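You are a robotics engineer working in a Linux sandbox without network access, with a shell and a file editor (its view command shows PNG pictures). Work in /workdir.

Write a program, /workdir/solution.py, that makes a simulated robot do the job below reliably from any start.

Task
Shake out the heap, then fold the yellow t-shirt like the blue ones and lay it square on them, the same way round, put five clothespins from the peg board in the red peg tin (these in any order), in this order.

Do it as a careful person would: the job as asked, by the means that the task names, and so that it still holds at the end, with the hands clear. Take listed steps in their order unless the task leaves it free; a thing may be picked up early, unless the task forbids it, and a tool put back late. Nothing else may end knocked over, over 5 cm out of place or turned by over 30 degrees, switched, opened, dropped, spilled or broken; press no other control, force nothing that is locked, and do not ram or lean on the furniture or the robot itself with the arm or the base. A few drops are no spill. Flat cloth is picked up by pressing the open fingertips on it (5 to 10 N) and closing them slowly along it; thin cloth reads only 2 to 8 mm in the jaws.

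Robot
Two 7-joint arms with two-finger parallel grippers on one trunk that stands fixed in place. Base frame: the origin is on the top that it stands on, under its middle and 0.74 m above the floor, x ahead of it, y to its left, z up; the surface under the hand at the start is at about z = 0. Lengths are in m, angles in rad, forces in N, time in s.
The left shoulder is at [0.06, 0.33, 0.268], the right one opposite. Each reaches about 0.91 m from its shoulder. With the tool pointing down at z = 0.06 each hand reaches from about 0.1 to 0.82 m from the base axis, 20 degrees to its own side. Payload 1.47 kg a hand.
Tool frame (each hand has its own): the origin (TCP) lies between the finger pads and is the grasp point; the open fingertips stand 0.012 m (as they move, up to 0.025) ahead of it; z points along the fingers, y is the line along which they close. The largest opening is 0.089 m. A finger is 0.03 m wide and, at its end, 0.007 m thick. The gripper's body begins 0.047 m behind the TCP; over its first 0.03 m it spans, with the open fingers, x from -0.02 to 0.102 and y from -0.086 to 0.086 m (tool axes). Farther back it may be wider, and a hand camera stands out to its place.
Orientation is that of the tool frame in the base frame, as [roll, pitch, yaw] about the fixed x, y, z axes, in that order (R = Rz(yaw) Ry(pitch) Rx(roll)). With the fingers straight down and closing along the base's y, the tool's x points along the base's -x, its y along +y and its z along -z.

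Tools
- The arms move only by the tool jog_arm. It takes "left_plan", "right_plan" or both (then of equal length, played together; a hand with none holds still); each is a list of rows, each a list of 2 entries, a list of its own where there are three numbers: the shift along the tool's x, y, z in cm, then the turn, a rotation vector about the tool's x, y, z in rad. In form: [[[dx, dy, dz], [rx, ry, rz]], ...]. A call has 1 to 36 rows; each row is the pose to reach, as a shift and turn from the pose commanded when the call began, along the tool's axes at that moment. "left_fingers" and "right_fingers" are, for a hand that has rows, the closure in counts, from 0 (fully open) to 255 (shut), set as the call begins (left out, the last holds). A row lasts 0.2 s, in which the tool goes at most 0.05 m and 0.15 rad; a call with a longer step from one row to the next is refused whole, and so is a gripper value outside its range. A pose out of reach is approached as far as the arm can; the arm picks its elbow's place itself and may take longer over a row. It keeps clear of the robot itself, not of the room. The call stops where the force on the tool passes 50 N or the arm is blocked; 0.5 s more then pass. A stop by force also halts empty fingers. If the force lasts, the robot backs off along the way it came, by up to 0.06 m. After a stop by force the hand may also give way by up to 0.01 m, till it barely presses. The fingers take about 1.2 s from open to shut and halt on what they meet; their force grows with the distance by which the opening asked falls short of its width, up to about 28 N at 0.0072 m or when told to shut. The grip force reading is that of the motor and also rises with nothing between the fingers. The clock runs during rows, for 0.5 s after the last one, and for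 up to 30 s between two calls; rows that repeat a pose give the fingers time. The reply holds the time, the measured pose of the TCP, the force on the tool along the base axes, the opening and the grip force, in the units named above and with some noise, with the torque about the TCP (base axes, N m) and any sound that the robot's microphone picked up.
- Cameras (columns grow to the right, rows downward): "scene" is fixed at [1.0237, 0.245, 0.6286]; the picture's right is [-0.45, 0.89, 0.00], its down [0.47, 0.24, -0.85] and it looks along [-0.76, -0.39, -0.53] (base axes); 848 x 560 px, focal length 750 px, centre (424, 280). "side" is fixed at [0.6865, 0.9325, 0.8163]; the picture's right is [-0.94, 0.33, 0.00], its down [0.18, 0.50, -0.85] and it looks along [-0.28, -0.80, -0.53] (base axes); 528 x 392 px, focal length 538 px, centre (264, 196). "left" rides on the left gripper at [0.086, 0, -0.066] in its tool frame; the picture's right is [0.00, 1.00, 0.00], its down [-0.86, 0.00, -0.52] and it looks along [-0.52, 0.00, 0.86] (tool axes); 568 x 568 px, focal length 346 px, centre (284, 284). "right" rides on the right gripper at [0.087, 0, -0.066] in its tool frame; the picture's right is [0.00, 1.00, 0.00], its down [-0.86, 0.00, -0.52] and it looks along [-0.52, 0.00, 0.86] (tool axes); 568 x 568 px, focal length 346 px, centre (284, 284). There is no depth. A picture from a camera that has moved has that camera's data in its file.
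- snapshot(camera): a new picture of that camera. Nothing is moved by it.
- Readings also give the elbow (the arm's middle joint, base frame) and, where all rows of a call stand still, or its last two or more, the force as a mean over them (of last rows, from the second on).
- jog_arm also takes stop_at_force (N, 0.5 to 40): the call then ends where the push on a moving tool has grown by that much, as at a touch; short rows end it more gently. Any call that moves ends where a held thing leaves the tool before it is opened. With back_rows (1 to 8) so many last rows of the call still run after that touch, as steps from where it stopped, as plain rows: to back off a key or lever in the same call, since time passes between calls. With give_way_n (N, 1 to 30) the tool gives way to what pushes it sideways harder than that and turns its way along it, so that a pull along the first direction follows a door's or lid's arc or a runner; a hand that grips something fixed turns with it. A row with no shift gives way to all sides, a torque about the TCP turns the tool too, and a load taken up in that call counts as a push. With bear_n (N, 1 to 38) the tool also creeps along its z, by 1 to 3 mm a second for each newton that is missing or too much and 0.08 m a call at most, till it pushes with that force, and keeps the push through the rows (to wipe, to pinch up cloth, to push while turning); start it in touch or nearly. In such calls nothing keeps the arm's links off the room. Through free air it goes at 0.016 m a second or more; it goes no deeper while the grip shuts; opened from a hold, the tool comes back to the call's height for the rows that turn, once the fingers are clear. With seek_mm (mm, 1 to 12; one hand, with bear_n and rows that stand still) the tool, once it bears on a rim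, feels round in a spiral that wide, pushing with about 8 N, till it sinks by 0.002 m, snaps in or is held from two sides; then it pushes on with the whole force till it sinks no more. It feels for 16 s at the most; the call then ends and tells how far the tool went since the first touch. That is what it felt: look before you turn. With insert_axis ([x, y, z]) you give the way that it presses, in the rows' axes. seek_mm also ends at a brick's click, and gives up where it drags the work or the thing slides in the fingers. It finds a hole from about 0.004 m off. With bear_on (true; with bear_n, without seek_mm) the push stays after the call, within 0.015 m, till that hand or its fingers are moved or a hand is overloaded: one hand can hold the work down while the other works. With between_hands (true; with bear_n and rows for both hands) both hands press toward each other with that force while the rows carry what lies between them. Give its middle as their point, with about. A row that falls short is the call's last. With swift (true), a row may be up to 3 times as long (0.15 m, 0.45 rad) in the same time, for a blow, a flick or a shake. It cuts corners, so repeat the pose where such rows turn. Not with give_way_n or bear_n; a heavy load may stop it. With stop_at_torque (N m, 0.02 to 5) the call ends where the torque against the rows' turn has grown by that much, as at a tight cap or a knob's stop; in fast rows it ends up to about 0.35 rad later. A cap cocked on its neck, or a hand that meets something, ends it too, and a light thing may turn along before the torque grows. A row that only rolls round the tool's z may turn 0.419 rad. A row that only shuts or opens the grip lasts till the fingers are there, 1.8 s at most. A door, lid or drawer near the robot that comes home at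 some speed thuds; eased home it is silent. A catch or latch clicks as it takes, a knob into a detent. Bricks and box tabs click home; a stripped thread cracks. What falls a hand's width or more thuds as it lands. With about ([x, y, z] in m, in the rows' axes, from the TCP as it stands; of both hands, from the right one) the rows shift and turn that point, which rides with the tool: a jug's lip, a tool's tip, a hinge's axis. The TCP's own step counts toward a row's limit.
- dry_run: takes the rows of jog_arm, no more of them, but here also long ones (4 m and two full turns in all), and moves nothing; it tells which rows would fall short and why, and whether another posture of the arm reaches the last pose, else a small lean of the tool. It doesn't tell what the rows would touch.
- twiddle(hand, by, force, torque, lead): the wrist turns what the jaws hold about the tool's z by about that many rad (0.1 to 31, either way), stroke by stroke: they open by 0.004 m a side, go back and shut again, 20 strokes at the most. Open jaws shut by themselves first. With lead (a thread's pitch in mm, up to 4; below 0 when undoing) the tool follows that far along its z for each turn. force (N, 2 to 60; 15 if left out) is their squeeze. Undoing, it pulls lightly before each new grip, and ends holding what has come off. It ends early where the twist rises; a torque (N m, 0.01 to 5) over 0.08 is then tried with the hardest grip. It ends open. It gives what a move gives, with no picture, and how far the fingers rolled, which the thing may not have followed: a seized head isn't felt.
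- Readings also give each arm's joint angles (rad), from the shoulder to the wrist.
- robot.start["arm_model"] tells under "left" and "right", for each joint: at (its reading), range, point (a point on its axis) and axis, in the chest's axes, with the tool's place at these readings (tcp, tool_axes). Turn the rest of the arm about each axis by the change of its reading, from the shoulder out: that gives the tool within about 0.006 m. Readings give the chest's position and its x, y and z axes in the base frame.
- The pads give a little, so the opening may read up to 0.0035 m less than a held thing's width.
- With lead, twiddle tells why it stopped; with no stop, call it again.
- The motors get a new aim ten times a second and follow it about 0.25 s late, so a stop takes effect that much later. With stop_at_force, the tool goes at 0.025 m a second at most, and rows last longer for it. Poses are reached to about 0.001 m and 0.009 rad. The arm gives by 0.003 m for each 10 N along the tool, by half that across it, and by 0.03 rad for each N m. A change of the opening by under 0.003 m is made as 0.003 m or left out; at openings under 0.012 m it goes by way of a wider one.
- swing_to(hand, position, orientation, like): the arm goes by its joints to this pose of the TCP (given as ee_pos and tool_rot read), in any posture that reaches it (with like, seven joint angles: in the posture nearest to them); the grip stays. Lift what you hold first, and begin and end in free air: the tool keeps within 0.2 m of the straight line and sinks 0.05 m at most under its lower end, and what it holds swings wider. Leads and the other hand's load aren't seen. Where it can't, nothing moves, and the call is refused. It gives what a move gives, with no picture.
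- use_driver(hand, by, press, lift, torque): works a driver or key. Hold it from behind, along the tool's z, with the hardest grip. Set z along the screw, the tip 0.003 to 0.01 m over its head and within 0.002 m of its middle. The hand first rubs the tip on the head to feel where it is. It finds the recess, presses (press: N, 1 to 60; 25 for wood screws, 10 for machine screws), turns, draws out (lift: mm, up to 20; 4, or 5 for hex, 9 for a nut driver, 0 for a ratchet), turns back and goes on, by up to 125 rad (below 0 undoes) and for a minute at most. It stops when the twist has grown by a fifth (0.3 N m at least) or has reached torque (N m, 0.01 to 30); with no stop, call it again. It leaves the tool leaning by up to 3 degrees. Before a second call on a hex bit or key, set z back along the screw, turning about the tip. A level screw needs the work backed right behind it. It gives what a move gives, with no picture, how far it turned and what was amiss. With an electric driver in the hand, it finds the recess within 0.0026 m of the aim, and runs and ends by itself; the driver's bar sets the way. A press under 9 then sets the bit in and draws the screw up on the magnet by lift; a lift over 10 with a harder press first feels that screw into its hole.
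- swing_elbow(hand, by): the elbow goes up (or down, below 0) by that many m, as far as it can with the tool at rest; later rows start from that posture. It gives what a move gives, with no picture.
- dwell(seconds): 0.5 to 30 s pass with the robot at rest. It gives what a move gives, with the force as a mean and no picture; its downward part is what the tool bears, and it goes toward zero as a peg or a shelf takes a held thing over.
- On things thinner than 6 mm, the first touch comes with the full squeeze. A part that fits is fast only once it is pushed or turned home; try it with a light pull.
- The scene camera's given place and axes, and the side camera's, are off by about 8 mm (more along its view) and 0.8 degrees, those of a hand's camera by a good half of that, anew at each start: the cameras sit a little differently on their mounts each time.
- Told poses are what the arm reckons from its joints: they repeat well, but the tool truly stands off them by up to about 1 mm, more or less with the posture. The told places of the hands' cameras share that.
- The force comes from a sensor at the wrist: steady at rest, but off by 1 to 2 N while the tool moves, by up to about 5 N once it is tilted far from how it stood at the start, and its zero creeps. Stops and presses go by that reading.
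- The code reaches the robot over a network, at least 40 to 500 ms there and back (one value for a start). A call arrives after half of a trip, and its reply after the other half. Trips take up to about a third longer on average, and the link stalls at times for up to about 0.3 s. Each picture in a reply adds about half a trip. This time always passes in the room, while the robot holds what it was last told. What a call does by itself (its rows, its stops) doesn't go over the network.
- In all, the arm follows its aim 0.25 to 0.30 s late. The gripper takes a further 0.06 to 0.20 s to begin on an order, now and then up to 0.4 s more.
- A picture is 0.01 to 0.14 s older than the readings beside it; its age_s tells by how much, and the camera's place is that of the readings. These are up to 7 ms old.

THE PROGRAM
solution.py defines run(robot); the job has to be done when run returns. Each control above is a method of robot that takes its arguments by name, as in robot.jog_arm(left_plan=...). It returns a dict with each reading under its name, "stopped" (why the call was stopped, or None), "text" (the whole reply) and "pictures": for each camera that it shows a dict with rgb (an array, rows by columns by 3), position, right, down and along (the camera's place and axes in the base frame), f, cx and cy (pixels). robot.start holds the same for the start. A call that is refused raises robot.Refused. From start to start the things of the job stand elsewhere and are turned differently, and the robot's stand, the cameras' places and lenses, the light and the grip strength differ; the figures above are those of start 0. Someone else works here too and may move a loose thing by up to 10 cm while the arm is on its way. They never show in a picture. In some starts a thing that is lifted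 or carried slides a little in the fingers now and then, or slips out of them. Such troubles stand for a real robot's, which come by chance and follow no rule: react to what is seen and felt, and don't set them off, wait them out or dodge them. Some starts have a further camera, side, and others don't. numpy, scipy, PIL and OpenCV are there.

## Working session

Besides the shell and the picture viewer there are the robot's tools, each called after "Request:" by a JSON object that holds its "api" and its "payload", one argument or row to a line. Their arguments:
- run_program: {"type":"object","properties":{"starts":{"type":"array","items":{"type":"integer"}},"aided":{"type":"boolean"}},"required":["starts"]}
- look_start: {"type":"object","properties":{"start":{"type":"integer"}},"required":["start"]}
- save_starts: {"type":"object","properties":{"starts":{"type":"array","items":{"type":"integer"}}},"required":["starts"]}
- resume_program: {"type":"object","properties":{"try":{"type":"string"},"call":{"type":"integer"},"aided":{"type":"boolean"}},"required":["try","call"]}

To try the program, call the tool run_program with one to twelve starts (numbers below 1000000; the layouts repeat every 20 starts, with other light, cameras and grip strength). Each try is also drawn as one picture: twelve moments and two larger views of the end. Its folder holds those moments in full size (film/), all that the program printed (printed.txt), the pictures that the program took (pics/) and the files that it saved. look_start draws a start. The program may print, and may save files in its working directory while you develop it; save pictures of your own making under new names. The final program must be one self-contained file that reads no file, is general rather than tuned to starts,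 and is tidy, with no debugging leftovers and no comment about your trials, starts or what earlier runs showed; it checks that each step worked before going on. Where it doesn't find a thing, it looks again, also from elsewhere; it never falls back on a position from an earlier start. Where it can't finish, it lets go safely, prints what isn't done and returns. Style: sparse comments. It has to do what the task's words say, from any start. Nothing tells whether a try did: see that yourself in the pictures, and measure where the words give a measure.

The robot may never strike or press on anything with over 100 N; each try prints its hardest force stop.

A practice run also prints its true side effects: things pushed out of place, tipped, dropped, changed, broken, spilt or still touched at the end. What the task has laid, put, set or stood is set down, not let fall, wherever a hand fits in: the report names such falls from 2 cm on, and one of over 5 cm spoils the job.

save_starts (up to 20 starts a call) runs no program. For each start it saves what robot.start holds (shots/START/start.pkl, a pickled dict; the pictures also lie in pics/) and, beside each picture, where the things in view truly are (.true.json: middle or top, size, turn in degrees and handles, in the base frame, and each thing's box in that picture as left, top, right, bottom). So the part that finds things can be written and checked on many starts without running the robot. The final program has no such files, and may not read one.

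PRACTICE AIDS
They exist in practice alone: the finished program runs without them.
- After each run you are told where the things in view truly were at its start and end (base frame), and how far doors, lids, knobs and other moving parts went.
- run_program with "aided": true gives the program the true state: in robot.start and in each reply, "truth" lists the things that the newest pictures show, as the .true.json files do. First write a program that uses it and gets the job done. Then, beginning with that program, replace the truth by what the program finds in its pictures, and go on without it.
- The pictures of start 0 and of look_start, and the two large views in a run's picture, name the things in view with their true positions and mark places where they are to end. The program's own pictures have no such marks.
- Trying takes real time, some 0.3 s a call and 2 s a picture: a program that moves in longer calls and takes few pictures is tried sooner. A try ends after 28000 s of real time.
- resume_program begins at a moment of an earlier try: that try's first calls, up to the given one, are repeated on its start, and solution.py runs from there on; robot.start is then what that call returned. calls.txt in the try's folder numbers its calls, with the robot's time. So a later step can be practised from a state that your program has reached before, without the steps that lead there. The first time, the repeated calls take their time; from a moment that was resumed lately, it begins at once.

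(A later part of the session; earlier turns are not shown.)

```bash
cd /workdir/dev && sed -n 420,486p job.py && cat find.py
```

```text
            if box.gap(self.bot.base["left"]) > 0.08 and norm(box.xy(0, 0.025) - self.bot.base["left"][:2]) > 0.21:
                break
        return box

    def slide(self, packet, goal):
        b, h = self.bot, "left"
        spot = lambda box, z: b.tips_at(h, box.xy(0, 0.025), z, box.yaw, WIDE, True)
        b.go({h: [spot(packet, 0.1), spot(packet, 0.07)]}, step=0.1, fingers={h: WIDE}, hold=1)
        b.tare()
        b.go({h: [spot(packet, 0.025)]}, step=0.03)
        level = b.bear([h], 5)
        b.go({h: [spot(goal, 0.025 + b.cmd[h][0][2] - spot(packet, 0.025)[0][2])]}, step=0.018, bear_n=level)
        b.go({h: [b.above(h, 0.09)]})

    def steer(self, start, end, angle, goal):
        """The waypoint by which a towed packet, trailing at this angle now, arrives trailing at the goal angle."""
        def miss(via, a=angle):
            for leg in (via - start, end - via):
                a = heading(leg) + 2 * np.arctan(np.tan(wrap(a - heading(leg)) / 2) * np.exp(-norm(leg) / self.LAG))
            return abs(wrap(a - goal))
        return min((end + turn2(goal) @ [-0.2, e] for e in np.arange(-0.05, 0.05, 0.001)), key=miss)

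    def tow(self, cloth, packet, pile):
        b, h = self.bot, "left"
        corner = cloth.edge[np.argmax(cloth.edge @ (packet.v - packet.u))]
        inward = unit(packet.c - corner)
        g = self.hands.grip(h, corner, inward, inset=0.045, width=0.06, twists=(0,))
        self.hands.pinch(g, z=0.02)
        turn = wrap(pile.yaw - packet.yaw) + P['turn']
        ahead = turn2(turn) @ -inward
        end = pile.xy(*packet.uv(g.at) + P['lead'])
        via = self.steer(g.at, end, heading(-inward), heading(ahead))
        log('tow', g.at, via, end, 'turn', round(turn, 3))  # DBG
        # Held high over the pile, the packet does not drag the top blue shirt along.
        stations = ((g.at + 0.012 * unit(via - g.at), 0.035, 0), (g.at + 0.04 * unit(via - g.at), 0.066, 0.1), (via, 0.08, 0.5),
                    ((via + end) / 2, 0.125, 0.75), (end - 0.025 * ahead, 0.125, 1), (end - 0.008 * ahead, 0.085, 1), (end, 0.059, 1))
        b.go({h: [b.tips_at(h, xy, z, g.yaw + turn * t, level=True) for xy, z, t in stations]}, step=0.025)
        b.set_fingers([h], 0.04)
        b.go({h: [b.tips_at(h, end + s * ahead, z, g.yaw + turn, 0.04, True) for s, z in ((0.04, 0.062), (0.05, 0.12))]}, step=0.03)

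    def flaw(self, cloth, packet, ease):
        """What keeps the folded shirt from being neat; ease widens the margins."""
        outer, motif = Box.round(cloth.mask, packet.v), GRID[cloth.motif]
        if abs(packet.w - self.pile.w - 0.004) > 0.018 + ease or abs(outer.l - self.pile.l - 0.01) > 0.02 + ease:
            return "the folded shirt has not the size of the blue ones"
        if cloth.area < (0.935 - 2 * ease) * packet.w * packet.l or packet.gap(cloth.edge).max() > 0.014 + ease:
            return "the folded shirt is not square"
        if area(cloth.motif) < 0.0034 - 0.1 * ease or abs(packet.uv(motif.mean(0))[0]) > 0.02 + ease:
            return "the folded shirt does not show its chest smoothly"

    def run(self, frame, ease):
        cloth, packet = self.packet(frame.xy(0, 0.1), frame.v)
        for slides in range(5):
            flaw = self.flaw(cloth, packet, ease + 0.002 * bool(slides))
            if flaw:
                raise Mishap(flaw)
            self.find_pile()
            goal = self.berth(self.pile, packet)
            if slides == 4 or (norm(goal.c - packet.c) < 0.012 and abs(wrap(goal.yaw - packet.yaw)) < 0.08):
                break
            self.slide(packet, goal)
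            cloth, packet = self.packet(goal.c, goal.v)
        pile = self.pile
        self.tow(cloth, packet, pile)
        cloth, packet = self.packet(pile.c, pile.v, PILE_TOP + 0.015)
        u, v = pile.uv(cloth.edge).T  # DBG
        log('RESULT off', pile.uv(packet.c), 'turn', round(np.degrees(wrap(packet.yaw - pile.yaw)), 1), 'edges', np.array([-u.min() - pile.w / 2, u.max() - pile.w / 2, -v.min() - pile.l / 2, v.max() - pile.l / 2]), self.flaw(cloth, packet, 0), [(t['centre'], t['yaw']) for t in Log.me.truth if 'blue' in t['name']])  # DBG


def camera_offset(a, b):
    """How far the first of two views from one place, turned about the vertical, puts things off."""
    views = []
    for pic in (a, b):
        rgb, ok = plan_view(pic, 0.0)
        g = np.log(rgb.astype(np.float32).sum(2) + 30)
        g = np.clip(cv2.GaussianBlur(g, (0, 0), 0.8) - cv2.GaussianBlur(g, (0, 0), 4), -0.06, 0.06)
        near = norm(GRID - pic["position"][:2]) < 0.45 * pic["position"][2]
        views.append(g * (ok & near))
    i, j = np.rint(cell(a["position"])).astype(int)
    A, B = (np.pad(v, 160)[i:i + 320, j:j + 320] for v in views)
    score = cv2.matchTemplate(B, A[20:-20, 20:-20], cv2.TM_CCOEFF_NORMED)
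    fine = cv2.resize(score, None, fx=5, fy=5, interpolation=cv2.INTER_CUBIC)
    shift = ((np.array(np.unravel_index(np.argmax(fine), fine.shape)) + 0.5) / 5 - 20.5) * RES
    offset = np.linalg.solve(turn2(heading(b["right"]) - heading(a["right"])) - np.eye(2), shift)
    return offset if score.max() > 0.4 else np.zeros(2)


class Box:
    """A rectangle on the table: centre, axis along its length, width, length."""

    def __init__(self, centre, axis, width, length):
        self.c, self.v, self.w, self.l = np.asarray(centre, float), unit(axis), width, length
        self.u = np.array([self.v[1], -self.v[0]])
        self.yaw = heading(self.v)

    @staticmethod
    def round(mask, like=None):
        c, (l, w), a = cv2.minAreaRect(outline(mask).astype(np.float32))
        v = turn2(np.radians(a))[:, 0]
        if (w > l) if like is None else abs(v @ like) < 0.707:
            v, w, l = np.array([-v[1], v[0]]), l, w
        return Box(c, v if like is None or v @ like > 0 else -v, w + RES, l + RES)

    @staticmethod
    def snug(pts, like):
        """The smallest rectangle round an area, leaving out small tabs."""
        boxes = []
        for a in np.radians(np.arange(-25, 25.1, 0.5)):
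            box = Box([0, 0], turn2(a) @ like, 0, 0)
            low, high = np.percentile(box.uv(pts), [2, 98], axis=0)
            boxes.append(Box(box.xy(*(low + high) / 2), box.v, *(high - low) / 0.94))
        return min(boxes, key=lambda box: box.w * box.l)

    def xy(self, u, v):
        return self.c + np.multiply.outer(u, self.u) + np.multiply.outer(v, self.v)

    def uv(self, p):
        return (np.asarray(p)[..., :2] - self.c) @ np.array([self.u, self.v]).T

    def gap(self, p):
        d = np.abs(self.uv(p)) - [self.w / 2, self.l / 2]
        return norm(np.maximum(d, 0)) + np.minimum(d.max(-1), 0)


def blue_mask(pic):
    _, red, warm, ok = tints(pic, PILE_TOP - 0.006)
    core = biggest(opened(ok & (warm < -0.74), 12))
    if area(core) < 0.008:
        return core & False, ok
    return ndi.binary_fill_holes(biggest(opened(ok & grown(core, 12) & (warm < 0.62 * np.median(warm[core])), 2))), ok


def find_pile(pic):
    """The top blue shirt, with its axis from the collar to the fold."""
    mask, ok = blue_mask(pic)
    if not whole(mask, ok):
        return None
    box = Box.round(mask)
    if not (0.15 < box.w < 0.23 and 0.19 < box.l < 0.27):
        return None
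    u, v = box.uv(GRID[mask]).T
    notch = [np.max(s * v[abs(u) < 0.4 * box.w]) - np.max(s * v[abs(u) < 0.006]) for s in (1, -1)]
    return Box(box.c, box.v * (-1 if notch[0] > notch[1] else 1), box.w, box.l)


def tin_mask(pic):
    _, red, warm, ok = tints(pic, TIN_TOP)
    mask = ndi.binary_fill_holes(biggest(closed(opened(ok & (red > 0.35), 1), 2)))
    return mask & (area(mask) > 0.006), ok


def find_tin(pic):
    mask, ok = tin_mask(pic)
    box = Box.round(mask) if whole(mask, ok) else None
    return box if box and 0.085 < box.w < 0.14 and 0.125 < box.l < 0.185 else None


def tin_lies_at(pic, tin):
    _, red, _, ok = tints(pic, TIN_TOP)
    gap = tin.gap(GRID)
    inside, around = (np.mean(red[ok & (abs(gap - d) < 0.004)] > 0.3) for d in (-0.009, 0.011))
    log('peg check', round(inside, 2), round(around, 2))  # DBG
    return inside > 0.45 and around < 0.15


def peg_bars(pic):
    """Light wooden bars with shadow on both sides, and what each lies on."""
    rgb, red, warm, ok = tints(pic, 0.02)
    light = cv2.morphologyEx(np.log(rgb[..., :2].astype(np.float32).sum(2) + 20), cv2.MORPH_CLOSE, disc(1))
    wooden = (ok & (warm > -0.45) & (abs(red) < 0.3) & ~is_yellow(*chroma(rgb))).astype(np.float32)
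    ticks = RES * np.arange(-28, 29)
    spots = np.dstack(np.meshgrid(ticks, ticks, indexing="ij"))
    best, angle = np.zeros((2, NX, NY), np.float32)

    def mean(field, *boxes):
        kernels = [np.clip(0.5 - box.gap(spots) / RES, 0, 1).astype(np.float32) for box in boxes]
        return cv2.filter2D(field, -1, sum(s * k / k.sum() for s, k in zip((1, -1), kernels)))

    for a in np.radians(np.arange(0, 180, 6)):
        bar = Box([0, 0], turn2(a)[:, 0], 0.011, 0.094)
        steps = [mean(light, Box(bar.xy(0, 0), bar.v, 0.011, 0.08), Box(bar.xy(u, 0), bar.v, 0.004, 0.08)) for u in (-0.011, 0.011)]
        score = np.minimum(np.mean(steps, 0), 3 * np.min(steps, 0) + 0.1) * (mean(wooden, bar) > 0.7)
        angle[score > best] = a
        best = np.maximum(best, score)
    for _ in range(24):
        at = np.unravel_index(np.argmax(best), best.shape)
        if best[at] < 0.04:
            return
        bar = Box(GRID[at], turn2(angle[at])[:, 0], PEG, 0.096)
        bar.floor = BOARD_TOP * (np.median(warm[abs(bar.gap(GRID) - 0.008) < 0.003]) < -0.35)
        best[Box(bar.c, bar.v, 0.026, 0.08).gap(GRID) < 0] = 0
        yield bar


def peg_patterns():
    """The top of a clothespin in millimetres, with its neck: on its side, or upright with its slot; head either way."""
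    v, u = np.mgrid[-53:54, -12:13]
    solid = (abs(u) < 7.5) & (abs(v) < 48) & (abs(v - 31.5) > 2)
    shapes = [cv2.GaussianBlur(shape.astype(np.float32), (0, 0), 1) for shape in (solid, solid & ((abs(u) > 1) | (v > 4)))]
    return [(way, shape - cv2.GaussianBlur(shape, (0, 0), 4)) for shape in shapes for way in (1, -1)]


def match_peg(pic, bar):
    """The clothespin that lies about where this bar does, if there is one."""
    light = np.log(pic["rgb"][..., :2].astype(np.float32).sum(2) + 20)
    v, u = np.mgrid[-93:94, -22:23] * 0.001
    patterns, fits = peg_patterns(), []
    for a in np.radians(np.arange(-7.5, 8, 1.5)):
        frame = Box(bar.c, turn2(a) @ bar.v, 0, 0)
        x, y = project(pic, np.dstack([frame.xy(u, v), 0 * u + bar.floor + PEG - 0.001])).astype(np.float32).transpose(2, 0, 1)
        patch = cv2.remap(light, x, y, cv2.INTER_LINEAR, borderMode=cv2.BORDER_REPLICATE)
        sharp = np.tanh((patch - cv2.GaussianBlur(patch, (0, 0), 4)) / 0.15)
        for way, pattern in patterns:
            _, score, _, (i, j) = cv2.minMaxLoc(cv2.matchTemplate(sharp, pattern[::way], cv2.TM_CCOEFF_NORMED))
            fits.append((score, frame.xy(u[0, i + 12], v[j + 53, 0]), frame.v, patch[j:j + 107, i + 7:i + 18].mean(1)[::way]))
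    score, centre, axis, spine = max(fits, key=lambda fit: fit[0])
    neck = 80 + np.argmin(spine[80:90])
    if score < 0.53 or min(spine[neck - 8:neck].max(), spine[neck:neck + 9].max()) - spine[neck] < 0.15:
        return None
    peg = Box(centre, axis, PEG, 0.096)
    peg.score, peg.floor = score, bar.floor
    return peg


def find_pegs(pic):
    pegs = []
    for peg in sorted(filter(None, (match_peg(pic, bar) for bar in peg_bars(pic))), key=lambda peg: -peg.score):
        if norm(peg.c - pic["position"][:2]) < 0.58 * pic["position"][2] and all(other.gap(peg.c) > 0.003 for other in pegs):
            pegs.append(peg)
    return pegs


def shirt_frame(cloth, fit):
    """The flat shirt's own axes, from the middle of its hem toward its collar."""
    frame = Box(fit.keys[:2].mean(0), fit.up, 0, 0)
    for _ in range(3):
        u, v = frame.uv(cloth.edge).T
        sides = [np.median(u[(v > 0.04) & (v < 0.2) & (k * u > 0.06)]) for k in (1, -1)]
        neck = np.mean([cloth.edge[np.argmax(np.where((k * u > 0.02) & (k * u < 0.08), v, -1))] for k in (1, -1)], 0)
        waist = frame.xy(np.mean(sides), 0.12)
        hem = waist + unit(neck - waist) * (np.median(v[(abs(u) < 0.12) & (v < 0.1)]) - 0.12)
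        frame = Box(hem, neck - waist, sides[0] - sides[1], norm(neck - hem))
    return frame


def sleeve_tip(cloth, frame, side):
    u, v = frame.uv(cloth.edge).T
    return cloth.edge[np.argmax(np.where(v > 0.2, side * u + 0.1 * v, -1))]


def waist(cloth, frame, side):
    u, v = frame.uv(cloth.edge).T
    return cloth.edge[np.argmax(np.where(abs(v - 0.04) < 0.004, side * u, -1))]


def motif_shows(pic, xy, z):
    """Whether this camera sees the motif on a shirt that hangs from its hem."""
    across, drop = np.meshgrid(np.arange(-0.07, 0.07, 0.003), np.arange(0.17, 0.34, 0.003))
    u, v = project(pic, np.dstack([xy[0] + 0 * drop, xy[1] + across, z - drop])).astype(np.float32).transpose(2, 0, 1)
    rg, gb = chroma(cv2.remap(pic["rgb"], u, v, cv2.INTER_LINEAR))
    log('motif', round((rg > np.median(rg) + 0.4).mean(), 3), 'yellow', round(is_yellow(rg, gb).mean(), 2))  # DBG
    return (rg > np.median(rg) + 0.4).mean() > 0.04
```

```bash
cd /workdir/dev && cat see.py model.py peg.py
```

```text
RES, X0, Y0, NX, NY = 0.002, 0.0, -0.56, 420, 680
GRID = np.dstack(np.meshgrid(X0 + RES * np.arange(NX), Y0 + RES * np.arange(NY), indexing="ij"))


def cell(xy):
    return (np.asarray(xy)[..., :2] - [X0, Y0]) / RES


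def sample(field, xy):
    i = np.rint(cell(xy)).astype(int)
    return field[np.clip(i[..., 0], 0, NX - 1), np.clip(i[..., 1], 0, NY - 1)]


def finger_mask(pic, p, R, opening):
    mask = np.zeros(pic["rgb"].shape[:2], np.uint8)
    for s in (1, -1):
        rings = ((0.022, tip(opening) + 0.006, 0.014), (0.026, -0.02, 0.03), (0.04, -0.045, 0.06))
        pts = np.array([[a * x, s * (opening / 2 + y), z] for x, z, out in rings for a in (1, -1) for y in (-0.008, out)])
        cv2.fillConvexPoly(mask, cv2.convexHull(np.rint(project(pic, p + pts @ R.T)).astype(np.int32)), 1)
    red = cv2.GaussianBlur(pic["rgb"][..., 0], (0, 0), 1)
    mask &= grown(closed(red < 0.55 * np.percentile(red, 70), 5), 3)
    mask[-40:] = 1
    return mask


def plan_view(pic, z):
    """The picture as seen from straight above on the plane at height z, and where it is valid."""
    P = np.dstack([GRID, np.full((NX, NY), z)])
    u, v = project(pic, P).astype(np.float32).transpose(2, 0, 1)
    free = 1 - pic["fingers"]
    free[[0, -1]], free[:, [0, -1]] = 0, 0
    ok = (cv2.remap(free, u, v, cv2.INTER_NEAREST) > 0) & ((P - pic["position"]) @ pic["along"] > 0.02)
    return cv2.remap(pic["rgb"], u, v, cv2.INTER_LINEAR), ok


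def chroma(rgb):
    L = np.log(cv2.GaussianBlur(rgb.astype(np.float32), (0, 0), 0.7) + 4)
    return L[..., 0] - L[..., 1], L[..., 1] - L[..., 2]


def is_yellow(rg, gb):
    return (gb - 1.3 * rg > 0.25) & (gb > 0.55) & (rg > 0.05)


def tints(pic, z):
    """A plan view, its redness and warmth relative to the table's wood, and its valid part."""
    rgb, ok = plan_view(pic, z)
    rg, gb = chroma(rgb)
    wood = ok & ~is_yellow(rg, gb) & (rg > 0.12) & (rg < 0.7) & (gb > 0.12)
    if wood.sum() < 100:
        return rgb, 0 * rg, 0 * rg, ok & False
    return rgb, rg - np.median(rg[wood]), rg + gb - np.median((rg + gb)[wood]), ok


def disc(r):
    return cv2.getStructuringElement(cv2.MORPH_ELLIPSE, (2 * r + 1, 2 * r + 1))


def opened(mask, r):
    return cv2.morphologyEx(mask.astype(np.uint8), cv2.MORPH_OPEN, disc(r)) > 0


def closed(mask, r):
    return cv2.morphologyEx(mask.astype(np.uint8), cv2.MORPH_CLOSE, disc(r)) > 0


def grown(mask, r):
    return cv2.dilate(mask.astype(np.uint8), disc(r)) > 0


def blobs(mask):
    n, lab, stats, _ = cv2.connectedComponentsWithStats(mask.astype(np.uint8))
    return (lab == 1 + k for k in np.argsort(-stats[1:, 4]))


def biggest(mask):
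    return next(blobs(mask), mask & False)


def area(mask):
    return mask.sum() * RES ** 2


def outline(mask):
    c = max(cv2.findContours(mask.astype(np.uint8), cv2.RETR_EXTERNAL, cv2.CHAIN_APPROX_NONE)[0], key=len)[:, 0]
    return GRID[c[:, 1], c[:, 0]]


def hull(mask):
    out = np.zeros(mask.shape, np.uint8)
    if mask.any():
        cv2.fillConvexPoly(out, cv2.convexHull(cv2.findNonZero(mask.astype(np.uint8))), 1)
    return out > 0


def whole(mask, ok):
    return mask.any() and not (grown(mask, 2) & ~ok).any()


def distance(mask):
    """Distance to the mask, negative inside it."""
    outside, inside = (cv2.distanceTransform(m.astype(np.uint8), cv2.DIST_L2, 5) for m in (~mask, mask))
    return np.clip((outside - inside) * RES, -1, 1)


def shirt_mask(rgb, ok):
    """The yellow shirt and the red motif on its chest."""
    rg, gb = chroma(rgb)
    yellow = opened(ok & is_yellow(rg, gb), 1)
    near, motif = grown(biggest(yellow), 3), yellow & False
    for blob in blobs(opened(ok & (rg > 0.75), 1)):
        if area(blob) < 0.007 and near[grown(blob, 3) & ~blob].mean() > 0.5:
            motif |= blob
    return ndi.binary_fill_holes(biggest(closed(yellow | grown(motif, 1), 1))), motif


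class Cloth:
    """The yellow shirt in a picture from above."""

    def __init__(self, pic, z=0.004):
        self.pic = pic
        self.rgb, ok = plan_view(pic, z)
        self.mask, self.motif = shirt_mask(self.rgb, ok)
        self.area = area(self.mask)
        self.found = self.area > 0.004
        if self.found:
            self.whole = whole(self.mask, ok)
            self.edge = outline(self.mask)
            self.pts = GRID[self.mask]
            self.centre = self.pts.mean(0)
            self.fill = cv2.filter2D(self.mask.astype(np.float32), -1, disc(18) / np.float32(disc(18).sum()))

    def corner(self, guess, outward, r=0.04):
        near = self.edge[norm(self.edge - guess) < r]
        p = near[np.argmax(near @ outward)] if len(near) else None
        return p if p is not None and sample(self.fill, p) < 0.42 else None

    def hem(self, a, b, r=0.04):
        """The hem's corners, if they lie free near these two places."""
        along = unit(a - b)
        out = np.array([along[1], -along[0]])
        out *= np.sign(out @ (a - self.centre))
        a, b = self.corner(a, out + along, r), self.corner(b, out - along, r)
        return (a, b) if a is not None and b is not None and 0.235 < norm(a - b) < 0.36 else None

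    def inward(self, p, r=0.04):
        return unit(self.pts[norm(self.pts - p) < r].mean(0) - p)

    def ends(self):
        e = self.edge[::2]
        i, j = np.unravel_index(np.argmax(norm(e[:, None] - e)), (len(e), len(e)))
        return e[i], e[j]

    def tips(self):
        """Corners of the outline, sharpest first."""
        fill, out = sample(self.fill, self.edge), []
        for k in np.argsort(fill):
            if fill[k] < 0.48 and all(norm(self.edge[k] - p) > 0.04 for p in out):
                out.append(self.edge[k])
        return out


class Room:
    """What stands on the table besides the shirt, and where the table ends."""

    def __init__(self, posts):
        self.taken, self.bare = np.zeros((2, NX, NY), bool)
        self.posts = np.min([norm(GRID - p) for p in posts], 0)

    def update(self, pic):
        rgb, red, warm, ok = tints(pic, 0.0)
        ok &= ~grown(shirt_mask(rgb, ok)[0], 3) & (self.posts > 0.12)
        glare = rgb[..., 0] > 240
        thing = ndi.binary_fill_holes(opened(closed(opened(ok & ((warm < -0.3 - 0.2 * glare) | (red > 0.35)), 1), 6), 4))
        self.taken = np.where(ok, thing, self.taken)
        self.bare |= biggest(opened(ok & ~thing, 6))
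        table = hull(self.bare) | (GRID[..., 0] < 0.3)
        self.to_edge = distance(~table)
        self.to_thing = np.minimum(distance(self.taken & (self.to_edge > 0.012)), self.posts - 0.075)
# The flat shirt: u across it, v from the hem to the collar.
HALF = np.array([[0.158, 0.0], [0.158, 0.25], [0.2, 0.24], [0.25, 0.322], [0.135, 0.388], [0.052, 0.427], [0.03, 0.411]])
SHAPE = np.vstack([HALF, HALF[::-1] * [-1, 1]])
KEYS = np.array([[0.158, 0.0], [-0.158, 0.0], [0.25, 0.322], [-0.25, 0.322]])
MIDDLE = np.array([0.0, 0.215])


def clip(poly, n, d):
    s, out = poly @ n - d, []
    for k in range(len(poly)):
        if s[k - 1] * s[k] < 0:
            out.append(poly[k - 1] + (poly[k] - poly[k - 1]) * s[k - 1] / (s[k - 1] - s[k]))
        if s[k] <= 0:
            out.append(poly[k])
    return np.array(out)


def folded(a, d):
    """The shirt's parts and corners when it is folded once along a line."""
    n = np.array([np.cos(a), np.sin(a)])
    keys, shape = KEYS - MIDDLE, SHAPE - MIDDLE
    parts = [clip(shape, n, d), clip(shape, -n, -d)]
    over = lambda P: P - 2 * np.maximum(P @ n - d, 0)[:, None] * n
    return [over(p) for p in parts if len(p) > 2], over(keys)


def paint(polys, size=160, res=0.005):
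    im = np.zeros((size, size), np.uint8)
    for p in polys:
        cv2.fillPoly(im, [np.rint((p[:, ::-1] / res + size / 2) * 16).astype(np.int32)], 1, shift=4)
    return im > 0


def polar(mask):
    c = np.argwhere(mask).mean(0)
    im = cv2.warpPolar(mask.astype(np.float32), (24, 72), (c[1], c[0]), 72, cv2.INTER_LINEAR + cv2.WARP_FILL_OUTLIERS)
    return (c - len(mask) / 2) * 0.005, im * np.sqrt(np.arange(24) + 0.5)


class Fit:
    """The flat or once folded shirt that best explains an outline."""
    bank = None

    def __init__(self, cloth, flat=False):
        self.origin = cloth.centre
        self.seen = paint([cloth.edge - self.origin])
        if Fit.bank is None:
            lines = [(0.0, 0.4)] + [(a, d) for a in np.radians(np.arange(0, 360, 10)) for d in np.arange(-0.06, 0.2, 0.02)]
            views = [polar(paint(folded(a, d)[0])) for a, d in lines]
            Fit.bank = lines, [v[0] for v in views], np.array([v[1] for v in views])
        lines, mids, rings = Fit.bank
        rings = rings[:1] if flat else rings
        ring = polar(self.seen)[1]
        turns = np.array([np.roll(ring, k, 0).ravel() for k in range(72)])
        cost = (rings ** 2).sum((1, 2))[:, None] - 2 * rings.reshape(len(rings), -1) @ turns.T
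        tries = []
        for i, k in zip(*np.unravel_index(np.argsort(cost, None)[:400], cost.shape)):
            yaw = np.radians(5 * k)
            x = np.r_[-turn2(yaw) @ mids[i], yaw, lines[i]]
            keys = self.place(x)[1]
            if len(tries) < (3 if flat else 8) and all(self.apart(keys, self.place(t)[1]) > 0.07 for t in tries):
                tries.append(x)
        self.score, self.x = max((self.refine(x, flat) for x in tries), key=lambda r: r[0])
        parts, keys = self.place(self.x)
        self.parts = [p + self.origin for p in parts]  # DBG
        self.keys, self.up = keys + self.origin, turn2(self.x[2])[:, 1]

    @staticmethod
    def apart(a, b):
        return min(np.linalg.norm(a - b[o], axis=1).max() for o in ([0, 1, 2, 3], [1, 0, 3, 2]))

    def place(self, x):
        parts, keys = folded(x[3], x[4])
        T = turn2(x[2]).T
        return [p @ T + x[:2] for p in parts], keys @ T + x[:2]

    def match(self, x):
        m = paint(self.place(x)[0])
        return (m & self.seen).sum() / (m | self.seen).sum()

    def refine(self, x, flat):
        best, steps = self.match(x), np.diag([0.01, 0.01, 0.06, 0.08, 0.012])[:3 if flat else 5]
        for scale in (1, 0.5, 0.25):
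            for _ in range(8):
                before = best
                for s in np.vstack([steps, -steps]) * scale:
                    v = self.match(x + s)
                    if v > best:
                        best, x = v, x + s
                if best == before:
                    break
        return best, x




class Pegger:
    """Puts the clothespins in the tin with the right hand."""
    PLACES = ((0.58, -0.24), (0.58, -0.06), (0.36, -0.06), (0.38, -0.3), (0.58, -0.38), (0.22, -0.06), (0.42, 0.14))
    # Across the tin, turn, height: three side by side, then two on top of them.
    SLOTS = ((-0.015, 0, 0.001), (0.015, 0, 0.001), (0, 0, 0.014), (-0.015, 0.4, 0.017), (0.015, 0.4, 0.017))

    def __init__(self, bot):
        self.bot, self.tin, self.held = bot, None, None
        self.placed = self.misses = 0

    def run(self):
        b, pegs, peg = self.bot, [], None
        b.go({"left": [b.above("left", 0.2), REST]}, step=0.1)
        b.calibrate("right", self.PLACES[0], 0.36, np.pi / 2)
        for _ in range(18):
            try:
                self.find_tin()
                pegs = pegs or self.find_pegs([peg.c] if self.misses and peg else [])
                if not pegs:
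                    break
                peg = pegs.pop(self.misses // 2 % len(pegs))
                self.put(self.pick(peg))
                self.placed, self.misses = self.placed + 1, 0
            except Mishap as mishap:
                log('MISHAP', mishap)  # DBG
                pegs, self.misses = [], self.misses + 1
                self.recover()
        else:
            raise Mishap("a clothespin could not be put in the tin")
        if self.placed < len(self.SLOTS):
            raise Mishap(f"only {self.placed} clothespins were put in the tin, and no more were found")

    def find_tin(self):
        places = ([self.tin.c] if self.tin else []) + list(self.PLACES[2:] + self.PLACES[:2])
        for _ in range(10):
            xy = places.pop(0)
            pic = self.bot.view("right", xy, 0.36)
            tin, mask = find_tin(pic), tin_mask(pic)[0]
            if tin and norm(tin.c - xy) < 0.035:
                log('peg tin', tin.c, round(np.degrees(tin.yaw), 1), round(tin.w, 3), round(tin.l, 3), true('red peg tin'))  # DBG
                self.tin = tin
                return
            places = ([GRID[mask].mean(0)] if mask.any() else []) + places + [xy]
        raise Mishap("the tin was not found")

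    def find_pegs(self, first):
        for xy in first + list(self.PLACES[:1 if self.placed >= len(self.SLOTS) else None]):
            pegs = [peg for peg in find_pegs(self.bot.view("right", xy, 0.38)) if self.tin.gap(peg.c) > 0]
            log('peg seen', [(p.c, round(np.degrees(p.yaw)), round(p.score, 2), p.floor) for p in pegs])  # DBG
            if pegs:
                return sorted(pegs, key=lambda peg: norm(peg.c - self.tin.c))
        return []

    def pose(self, xy, z, yaw):
        az = self.bot.azimuth("right", xy)
        return self.bot.tips_at("right", xy, z, az + wrap(2 * (yaw - az)) / 2, PEG, True)

    def lower(self, xy, z, yaw):
        """Go down gently; gives the height at which the fingertips came to rest."""
        b = self.bot
        goal = self.pose(xy, z, yaw)
        b.go({"right": [goal]}, step=0.005, stop_at_force=5)
        return z + b.pose("right")[0][2] - goal[0][2]

    def pick(self, peg):
        """Take a clothespin across its middle, or after a miss nearer an end; gives how far from the middle."""
        b, h = self.bot, "right"
        b.go({h: [b.above(h, 0.13), self.pose(peg.c, 0.12, peg.yaw)]}, step=0.1, fingers={h: WIDE}, hold=1)
        peg = match_peg(b.snap(h), peg)
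        if not peg:
            raise Mishap("the clothespin is gone from its place")
        log('peg pick', peg.c, round(np.degrees(peg.yaw)), round(peg.score, 2), peg.floor, true('clothespin', peg.c))  # DBG
        along = (0, 0, 0.018, -0.018)[self.misses % 4]
        xy = peg.c + along * unit(b.cmd[h][1][:2, 0])
        b.go({h: [self.pose(xy, z, peg.yaw) for z in (0.07, peg.floor + 0.022)]}, step=0.025, fingers={h: 0.028 if self.misses > 1 else 0.036})
        if self.lower(xy, peg.floor + 0.003, peg.yaw) > peg.floor + 0.012:
            raise Mishap("a finger met something beside the clothespin")
        b.set_fingers([h], 0)
        if not 0.008 < b.opening(h) < 0.021:
            raise Mishap("the grip missed the clothespin")
        self.held = peg
        b.go({h: [self.pose(xy, 0.085, peg.yaw)]}, step=0.025)
        return along

    def put(self, along):
        b, h = self.bot, "right"
        across, turn, height = self.SLOTS[min(self.placed, len(self.SLOTS) - 1)]
        for _ in range(4):
            yaw = self.tin.yaw % np.pi + turn
            xy = self.tin.c + across * turn2(yaw)[:, 1]
            xy = xy + along * unit(self.pose(xy, 0, yaw)[1][:2, 0])
            b.go({h: [self.pose(xy, z, yaw) for z in (0.085, TIN_TOP + 0.015)]}, hold=1)
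            if tin_lies_at(b.snap(h), self.tin) and self.lower(xy, TIN_FLOOR + height + 0.003, yaw) < TIN_TOP - 0.006:
                break
            self.find_tin()
        else:
            raise Mishap("the clothespin would not go into the tin")
        log('peg put', self.placed, b.cmd[h][0], 'opening', b.opening(h))  # DBG
        if b.opening(h) < 0.008:
            raise Mishap("the clothespin slipped")
        self.let_go()

    def let_go(self):
        b, h = self.bot, "right"
        b.set_fingers([h], max(b.opening(h), PEG) + 0.009)
        b.go({h: [b.above(h, 0.12)]}, step=0.025)
        self.held = None

    def recover(self):
        """After a mishap: put back what is still held, open, and rise."""
        b, h, peg = self.bot, "right", self.held
        if peg and b.opening(h) > 0.008:
            b.go({h: [b.above(h, 0.11)] + [self.pose(peg.c, z, peg.yaw) for z in (0.085, 0.03)]})
            self.lower(peg.c, peg.floor + 0.003, peg.yaw)
        self.let_go()
```

```bash
cd /workdir/runs/027_start7 && ls && grep -n "" log.txt | sed -n '/\[76\]/,/\[90\]/p' | cut -c1-330
```

```text
calls.txt
film
film.png
log.txt
pics
printed.txt
solution.py
204:[76] jog_arm real=815 t=145.1 left_plan=1 left_fingers=180 right_plan=1 right_fingers=180
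205:      l p=[0.3606, 0.4052, 0.0411] o=0.0261 F=[0.2, -0.1, 0.0] q=[1.086, -0.661, -1.491, 2.735, -1.045, 0.789, 0.216] ez=0.502
206:      r p=[0.2388, -0.0038, 0.0417] o=0.0264 F=[0.0, -0.2, 0.1] q=[-0.03, 0.133, 1.065, 2.599, -0.243, 0.494, -1.609] ez=0.5549
207:[77] jog_arm real=823 t=146.6 left_plan=4 right_plan=4
208:      l p=[0.3705, 0.44, 0.0797] o=0.0261 F=[0.4, 0.0, 0.2] q=[0.955, -0.731, -1.358, 2.66, -0.951, 0.934, 0.077] ez=0.4929
209:      r p=[0.2283, -0.0383, 0.0799] o=0.0264 F=[-0.2, 0.1, 0.1] q=[0.075, -0.295, 1.023, 2.691, 0.426, 0.651, -2.124] ez=0.556
210:[78] jog_arm real=827 t=149.3 swift=True left_plan=10 left_fingers=0 right_plan=10 right_fingers=0
211:      l p=[0.311, 0.1799, 0.4988] o=0.0888 F=[0.3, -0.1, -0.2] q=[0.812, -0.824, 0.028, 2.087, -0.377, 1.503, 0.791] ez=0.506
212:      r p=[0.279, -0.3003, 0.3015] o=0.0888 F=[-0.1, 0.0, 0.1] q=[-0.635, -1.066, 0.44, 2.515, 0.384, 1.642, -0.583] ez=0.451
213:[79] snapshot real=828 t=None camera=left
214:flatfit 0.542
215:STATE ends flat False score 0.89 area 0.078 hem (([ 0.212, -0.014]), ([0.464, 0.06 ])) corners [None, ([0.46 , 0.054]), ([0.464, 0.058]), ([ 0.208, -0.012])] len 0.471 up False 
216:   TRUE c=[0.348, 0.206, 0.008] own=[[0.468, 0.059, 0.003], [0.208, 0.011, 0.007], [0.476, 0.144, 0.008], [0.467, 0.364, 0.001]] neck=[0.387, 0.374, 0.002] top=0.028 corners=[[0.477, 0.354, 0.009], [0.334, 0.427, 0.02], [0.193, 0.014, 0.011], [0.468, 0.059, 0.003]]
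217:pinch [('left', ([0.445, 0.06 ]), (-2.86), 0, (0.01)), ('right', ([ 0.228, -0.004]), (0.29), 0, (-0.06))]
218:[80] jog_arm real=833 t=153.7 swift=True left_plan=12 left_fingers=125 right_plan=12 right_fingers=125
219:      l p=[0.447, 0.0633, 0.0801] o=0.0453 F=[0.6, -0.7, 0.7] q=[1.391, 0.321, -0.801, 2.217, 0.346, 0.728, -2.498] ez=0.534
220:      r p=[0.2266, -0.0043, 0.0826] o=0.0447 F=[0.3, -0.1, 0.2] q=[-0.44, -1.187, 1.449, 2.491, 1.237, 1.34, -0.058] ez=0.384
221:[81] jog_arm real=838 t=155.3 left_plan=2 right_plan=2
222:      l p=[0.4447, 0.0603, 0.0318] o=0.0453 F=[0.4, -0.3, -0.3] q=[1.306, 0.438, -0.684, 2.224, 0.473, 0.625, -2.58] ez=0.516
223:      r p=[0.2273, -0.0041, 0.0324] o=0.0447 F=[0.1, 0.0, 0.5] q=[-0.51, -0.908, 1.674, 2.519, 1.213, 0.993, -0.026] ez=0.444
224:[82] jog_arm real=846 t=156.6 bear_n=7.450670213737309 left_plan=3 right_plan=3
225:      l p=[0.4453, 0.0595, 0.0248] o=0.0456 F=[-0.4, 0.2, 5.8] q=[1.288, 0.457, -0.665, 2.218, 0.487, 0.614, -2.592] ez=0.5131
226:      r p=[0.2272, -0.0035, 0.0268] o=0.0453 F=[0.2, 0.2, 5.8] q=[-0.52, -0.908, 1.696, 2.52, 1.236, 0.977, -0.038] ez=0.4429
227:[83] jog_arm real=853 t=157.9 bear_n=7.450670213737309 left_plan=4 left_fingers=255 right_plan=4 right_fingers=255 STOP:stopped in row 4 (right hand): the arm was blocked (forearm on the robot's body); the commanded pose is now the measured one
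228:      l p=[0.4424, 0.0745, 0.027] o=0.0027 F=[0.2, -1.1, 1.8] q=[1.283, 0.422, -0.675, 2.26, 0.463, 0.599, -2.595] ez=0.5182
229:      r p=[0.2235, 0.0103, 0.029] o=0.0063 F=[0.0, 1.3, 5.0] q=[-0.532, -0.909, 1.709, 2.482, 1.222, 0.991, -0.003] ez=0.4421
230:      the right forearm leant on something, up to 45 N | hardest press of base, trunk or arm so far: 42 N | stops so far: 1 | stopped in row 4 (right hand): the arm was blocked (forearm on the robot's body); the commanded pose is now the measured one
231:MISHAP stopped in row 4 (right hand): the arm was blocked (forearm on the robot's body); the commanded pose is now the measured one
232:[84] jog_arm real=868 t=160.3 left_plan=1 left_fingers=168 right_plan=1 right_fingers=168
233:      l p=[0.4422, 0.0744, 0.0271] o=0.0303 F=[0.3, -0.9, 0.7] q=[1.285, 0.421, -0.675, 2.262, 0.461, 0.599, -2.595] ez=0.519
234:      r p=[0.2239, 0.0104, 0.0301] o=0.03 F=[-0.3, -0.2, 0.4] q=[-0.531, -0.908, 1.703, 2.482, 1.218, 0.993, 0.0] ez=0.443
235:      hardest press of base, trunk or arm so far: 42 N | stops so far: 1
236:[85] jog_arm real=874 t=161.6 left_plan=3 right_plan=3
237:      l p=[0.4424, 0.0743, 0.1595] o=0.0309 F=[0.3, -0.2, 0.3] q=[1.435, 0.077, -0.855, 2.189, 0.068, 0.906, -2.318] ez=0.5581
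238:      r p=[0.2231, 0.009, 0.1576] o=0.03 F=[0.0, 0.0, 0.1] q=[-0.318, -0.906, 1.26, 2.41, 0.904, 1.271, 0.131] ez=0.4621
239:      hardest press of base, trunk or arm so far: 42 N | stops so far: 1
240:[86] swing_to real=876 t=163.9 hand=right
241:      r p=[0.2794, -0.3001, 0.2998] o=0.03 F=[0.0, -0.2, 0.2] q=[0.131, -0.916, 0.002, 2.541, 0.003, 1.518, -0.07] ez=0.488
242:      hardest press of base, trunk or arm so far: 42 N | stops so far: 1
243:[87] swing_to real=881 t=168.2 hand=left
244:      l p=[0.3105, 0.1801, 0.4994] o=0.0309 F=[0.4, -0.4, -0.3] q=[0.714, -0.833, 0.07, 2.096, -0.325, 1.473, 0.737] ez=0.504
245:      hardest press of base, trunk or arm so far: 42 N | stops so far: 1
246:[88] jog_arm real=883 t=170.5 swift=True left_plan=3 left_fingers=0 right_plan=3 right_fingers=0
247:      l p=[0.3108, 0.1797, 0.4982] o=0.0888 F=[0.5, -0.1, -0.1] q=[0.716, -0.836, 0.065, 2.101, -0.319, 1.468, 0.737] ez=0.5031
248:      r p=[0.2802, -0.3, 0.2997] o=0.0888 F=[0.0, 0.0, 0.1] q=[0.129, -0.913, 0.003, 2.539, 0.002, 1.517, -0.068] ez=0.4889
249:      hardest press of base, trunk or arm so far: 42 N | stops so far: 1
250:[89] snapshot real=884 t=None camera=left
251:flatfit 0.533
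252:STATE None flat False score 0.87 area 0.077 hem (([ 0.2  , -0.002]), ([0.466, 0.072])) corners [None, ([0.462, 0.068]), ([0.466, 0.072]), ([0.188, 0.004])] len 0.464 up False 
253:   TRUE c=[0.348, 0.206, 0.008] own=[[0.468, 0.073, 0.002], [0.195, 0.011, 0.004], [0.476, 0.143, 0.008], [0.466, 0.364, 0.002]] neck=[0.386, 0.373, 0.002] top=0.028 corners=[[0.476, 0.354, 0.01], [0.332, 0.425, 0.02], [0.184, 0.007, 0.008], [0.439, 0.056, 0.002]]
254:pinch [('left', ([0.447, 0.072]), (-2.87), 0, (0.01)), ('right', ([0.216, 0.008]), (0.27), 0, (-0.06))]
255:[90] jog_arm real=889 t=174.9 swift=True left_plan=12 left_fingers=125 right_plan=12 right_fingers=125
```

```bash
cd /workdir/runs/027_start3 && grep -n "" log.txt | sed -n '/\[76\]/,/\[97\]/p' | cut -c1-330
```

```text
204:[76] jog_arm real=876 t=163.7 left_plan=1 left_fingers=180 right_plan=1 right_fingers=180
205:      l p=[0.3135, 0.3847, 0.041] o=0.0265 F=[0.0, -0.4, -0.2] q=[0.942, -0.826, -1.375, 2.855, -1.107, 0.949, -1.257] ez=0.4739
206:      r p=[0.2276, 0.0556, 0.0423] o=0.0265 F=[0.4, -0.4, -0.1] q=[0.365, 0.265, 0.768, 2.417, -0.342, 0.56, 0.091] ez=0.5409
207:[77] jog_arm real=885 t=166.0 left_plan=4 right_plan=4
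208:      l p=[0.2786, 0.3934, 0.078] o=0.0265 F=[0.1, -0.5, -0.2] q=[0.766, -0.946, -1.161, 2.859, -0.901, 1.201, -1.393] ez=0.4571
209:      r p=[0.1929, 0.0651, 0.0801] o=0.0265 F=[0.4, -0.1, -0.1] q=[0.353, 0.124, 0.887, 2.424, -0.154, 0.646, 0.042] ez=0.5552
210:[78] jog_arm real=889 t=169.2 swift=True left_plan=8 left_fingers=0 right_plan=8 right_fingers=0
211:      l p=[0.3113, 0.1801, 0.4978] o=0.0888 F=[-0.7, 0.9, 0.1] q=[0.337, -0.876, 0.222, 2.112, -0.096, 1.415, 0.513] ez=0.4952
212:      r p=[0.2793, -0.3001, 0.3009] o=0.0888 F=[0.5, -0.1, -0.2] q=[-0.054, -0.922, 0.119, 2.536, 0.094, 1.529, -0.183] ez=0.4869
213:[79] snapshot real=890 t=None camera=left
214:flatfit 0.703
215:STATE None flat False score 0.88 area 0.101 hem (([0.298, 0.414]), ([0.544, 0.316])) corners [([ 0.492, -0.012]), None, ([0.544, 0.316]), ([0.292, 0.414])] len 0.474 up True 
216:   TRUE c=[0.354, 0.189, 0.006] own=[[0.55, 0.321, 0.002], [0.285, 0.408, 0.025], [0.369, 0.179, 0.01], [0.489, -0.01, 0.001]] neck=[0.232, 0.032, 0.002] top=0.032 corners=[[0.55, 0.321, 0.002], [0.277, 0.41, 0.019], [0.191, 0.05, 0.012], [0.501, -0.009, 0.007]]
217:pinch [('left', ([0.525, 0.318]), (-0.38), 0, (0.12)), ('right', ([0.309, 0.393]), (0.62), 1.0, (0.47))]
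218:[80] jog_arm real=895 t=174.2 swift=True left_plan=11 left_fingers=125 right_plan=11 right_fingers=125
219:      l p=[0.5249, 0.3189, 0.0808] o=0.0448 F=[-0.2, -0.1, -0.3] q=[0.307, 0.218, -0.284, 2.246, 0.093, 0.688, -0.426] ez=0.5431
220:      r p=[0.3031, 0.3885, 0.0868] o=0.0456 F=[0.0, -0.5, -0.1] q=[0.981, 1.119, 0.663, 0.958, -0.949, 1.042, 1.063] ez=0.3592
221:[81] jog_arm real=899 t=175.5 left_plan=2 right_plan=2
222:      l p=[0.5251, 0.3191, 0.0307] o=0.0448 F=[-0.2, -0.1, 0.0] q=[0.281, 0.339, -0.251, 2.262, 0.154, 0.557, -0.468] ez=0.528
223:      r p=[0.3023, 0.3883, 0.036] o=0.0456 F=[0.3, -0.3, -0.1] q=[0.995, 1.19, 0.623, 0.96, -0.97, 0.965, 1.093] ez=0.3369
224:[82] jog_arm real=906 t=176.9 bear_n=6.852902788500753 left_plan=3 right_plan=3
225:      l p=[0.5262, 0.3196, 0.0257] o=0.0451 F=[-1.6, 0.0, 6.6] q=[0.272, 0.353, -0.243, 2.258, 0.168, 0.545, -0.482] ez=0.525
226:      r p=[0.3045, 0.3912, 0.0309] o=0.0459 F=[-0.3, -1.2, 4.4] q=[1.007, 1.215, 0.616, 0.923, -0.969, 0.969, 1.082] ez=0.33
227:[83] jog_arm real=916 t=178.6 bear_n=6.852902788500753 left_plan=4 left_fingers=255 right_plan=4 right_fingers=255
228:      l p=[0.5198, 0.299, 0.0271] o=0.0035 F=[-0.9, 1.0, 8.7] q=[0.314, 0.333, -0.239, 2.285, 0.152, 0.531, -0.421] ez=0.5282
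229:      r p=[0.3139, 0.3813, 0.032] o=0.0073 F=[1.0, -1.0, 6.8] q=[0.965, 1.175, 0.613, 1.004, -0.977, 0.934, 1.098] ez=0.342
230:[84] jog_arm real=938 t=181.9 swift=True left_plan=13 right_plan=13
231:      l p=[0.4505, 0.2702, 0.5609] o=0.0032 F=[0.0, 0.0, -0.4] q=[0.319, 0.009, -0.168, 1.019, 0.0, 2.068, 1.723] ez=0.5611
232:      r p=[0.4463, 0.0642, 0.5597] o=0.0065 F=[0.1, -0.3, -0.7] q=[-0.026, 0.447, 1.422, 0.908, -0.632, 1.724, -1.513] ez=0.5288
233:[85] jog_arm real=946 t=183.4 left_plan=3 right_plan=3
234:      l p=[0.4491, 0.2828, 0.5648] o=0.0032 F=[0.0, -0.7, -0.4] q=[0.302, 0.012, -0.183, 0.997, 0.003, 2.087, 1.691] ez=0.56
235:      r p=[0.4434, 0.0508, 0.5641] o=0.0065 F=[0.1, 0.3, -0.7] q=[-0.15, 0.431, 1.525, 0.967, -0.625, 1.714, -1.511] ez=0.5329
236:[86] jog_arm real=953 t=184.7 left_plan=3 right_plan=3
237:      l p=[0.4489, 0.293, 0.5643] o=0.0032 F=[0.1, -3.5, -0.4] q=[0.286, 0.005, -0.197, 1.009, 0.005, 2.082, 1.663] ez=0.5609
238:      r p=[0.4425, 0.0408, 0.5642] o=0.0065 F=[-0.1, 3.1, -0.4] q=[-0.258, 0.407, 1.585, 1.025, -0.592, 1.688, -1.524] ez=0.5371
239:stretched 0.248 3.45 slack -0.15 from 0.219
240:[87] jog_arm real=959 t=185.7 left_plan=1 right_plan=1
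241:      l p=[0.4487, 0.2876, 0.5641] o=0.0032 F=[-0.1, -1.4, -0.4] q=[0.295, 0.005, -0.188, 1.009, 0.002, 2.082, 1.679] ez=0.561
242:      r p=[0.4434, 0.0461, 0.564] o=0.0065 F=[0.1, 1.1, -0.5] q=[-0.208, 0.415, 1.552, 1.002, -0.604, 1.695, -1.518] ez=0.5359
243:[88] jog_arm real=978 t=188.8 swift=True left_plan=8 right_plan=8
244:      l p=[0.4488, 0.2874, 0.5643] o=0.0032 F=[0.0, -1.3, -0.4] q=[0.269, 0.007, -0.162, 1.005, 0.002, 2.084, 1.681] ez=0.561
245:      r p=[0.4431, 0.0464, 0.5647] o=0.0059 F=[0.2, 0.8, -0.5] q=[-0.201, 0.393, 1.511, 1.0, -0.569, 1.684, -1.532] ez=0.5369
246:[89] snapshot real=980 t=None camera=scene
247:motif 0.135 yellow 0.81
248:site [0.38 0.24] 1.45 clear 0.05 score 0.023
249:[90] jog_arm real=1027 t=195.1 swift=True left_plan=23 right_plan=23
250:      l p=[0.2845, 0.2503, 0.0504] o=0.0032 F=[31.8, 2.2, -2.0] q=[1.107, -0.433, -0.878, 2.899, -0.508, 0.759, -2.534] ez=0.5481
251:      r p=[0.4705, 0.2336, 0.0371] o=0.0065 F=[-31.8, -2.9, 2.5] q=[1.049, 1.042, -0.222, 1.023, 0.264, 1.086, 3.039] ez=0.372
252:[91] jog_arm real=1040 t=196.5 left_plan=1 left_fingers=180 right_plan=1 right_fingers=180
253:      l p=[0.266, 0.2537, 0.0445] o=0.0265 F=[0.1, -0.3, 0.2] q=[1.114, -0.438, -0.885, 2.922, -0.49, 0.787, -2.553] ez=0.5481
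254:      r p=[0.4953, 0.2255, 0.0416] o=0.0265 F=[0.3, -0.3, -0.3] q=[1.042, 1.047, -0.253, 1.012, 0.248, 1.061, 3.061] ez=0.37
255:[92] jog_arm real=1051 t=198.2 left_plan=4 right_plan=4
256:      l p=[0.2712, 0.2897, 0.0824] o=0.0265 F=[0.2, -0.3, 0.0] q=[0.955, -0.66, -0.836, 2.896, -0.571, 1.033, -2.601] ez=0.5212
257:      r p=[0.5, 0.2608, 0.0797] o=0.0265 F=[0.1, -0.3, -0.1] q=[1.1, 0.997, -0.298, 1.052, 0.298, 0.93, 3.061] ez=0.3851
258:[93] jog_arm real=1063 t=200.0 swift=True left_plan=13 left_fingers=0 right_plan=13 right_fingers=0
259:      l p=[0.2777, 0.2687, 0.1965] o=0.0888 F=[-0.1, 0.0, -0.2] q=[0.806, -0.899, -0.422, 2.766, -0.36, 1.326, -2.021] ez=0.4879
260:      r p=[0.4706, 0.1873, 0.1528] o=0.0888 F=[0.2, -0.1, -0.1] q=[1.71, 1.419, -1.712, 1.401, 1.543, 1.59, 3.063] ez=0.3201
261:      right hand out of reach, approached as far as the arm can: row 3 (row 3: joint 7 at its end (1 is at the shoulder); short by 0.031 m and 0.192 rad)
262:MISHAP picture a move fell short
263:[94] swing_to real=1070 t=204.4 hand=right
264:      r p=[0.2799, -0.3002, 0.2995] o=0.0888 F=[0.3, -0.1, -0.3] q=[0.134, -0.918, 0.0, 2.545, 0.0, 1.513, -0.063] ez=0.4881
265:[95] swing_to real=1075 t=208.5 hand=left
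266:      l p=[0.3108, 0.1806, 0.4994] o=0.0888 F=[-0.5, 1.1, 0.3] q=[0.717, -0.834, 0.065, 2.098, -0.325, 1.475, 0.737] ez=0.504
267:[96] jog_arm real=1076 t=209.8 swift=True left_plan=3 left_fingers=0 right_plan=3 right_fingers=0
268:      l p=[0.3108, 0.1804, 0.4981] o=0.0888 F=[-0.7, 1.1, 0.1] q=[0.717, -0.836, 0.066, 2.101, -0.325, 1.473, 0.737] ez=0.5029
269:      r p=[0.2799, -0.3, 0.3004] o=0.0888 F=[0.3, -0.2, -0.1] q=[0.138, -0.916, -0.002, 2.539, 0.0, 1.517, -0.07] ez=0.488
270:[97] snapshot real=1078 t=None camera=left
```

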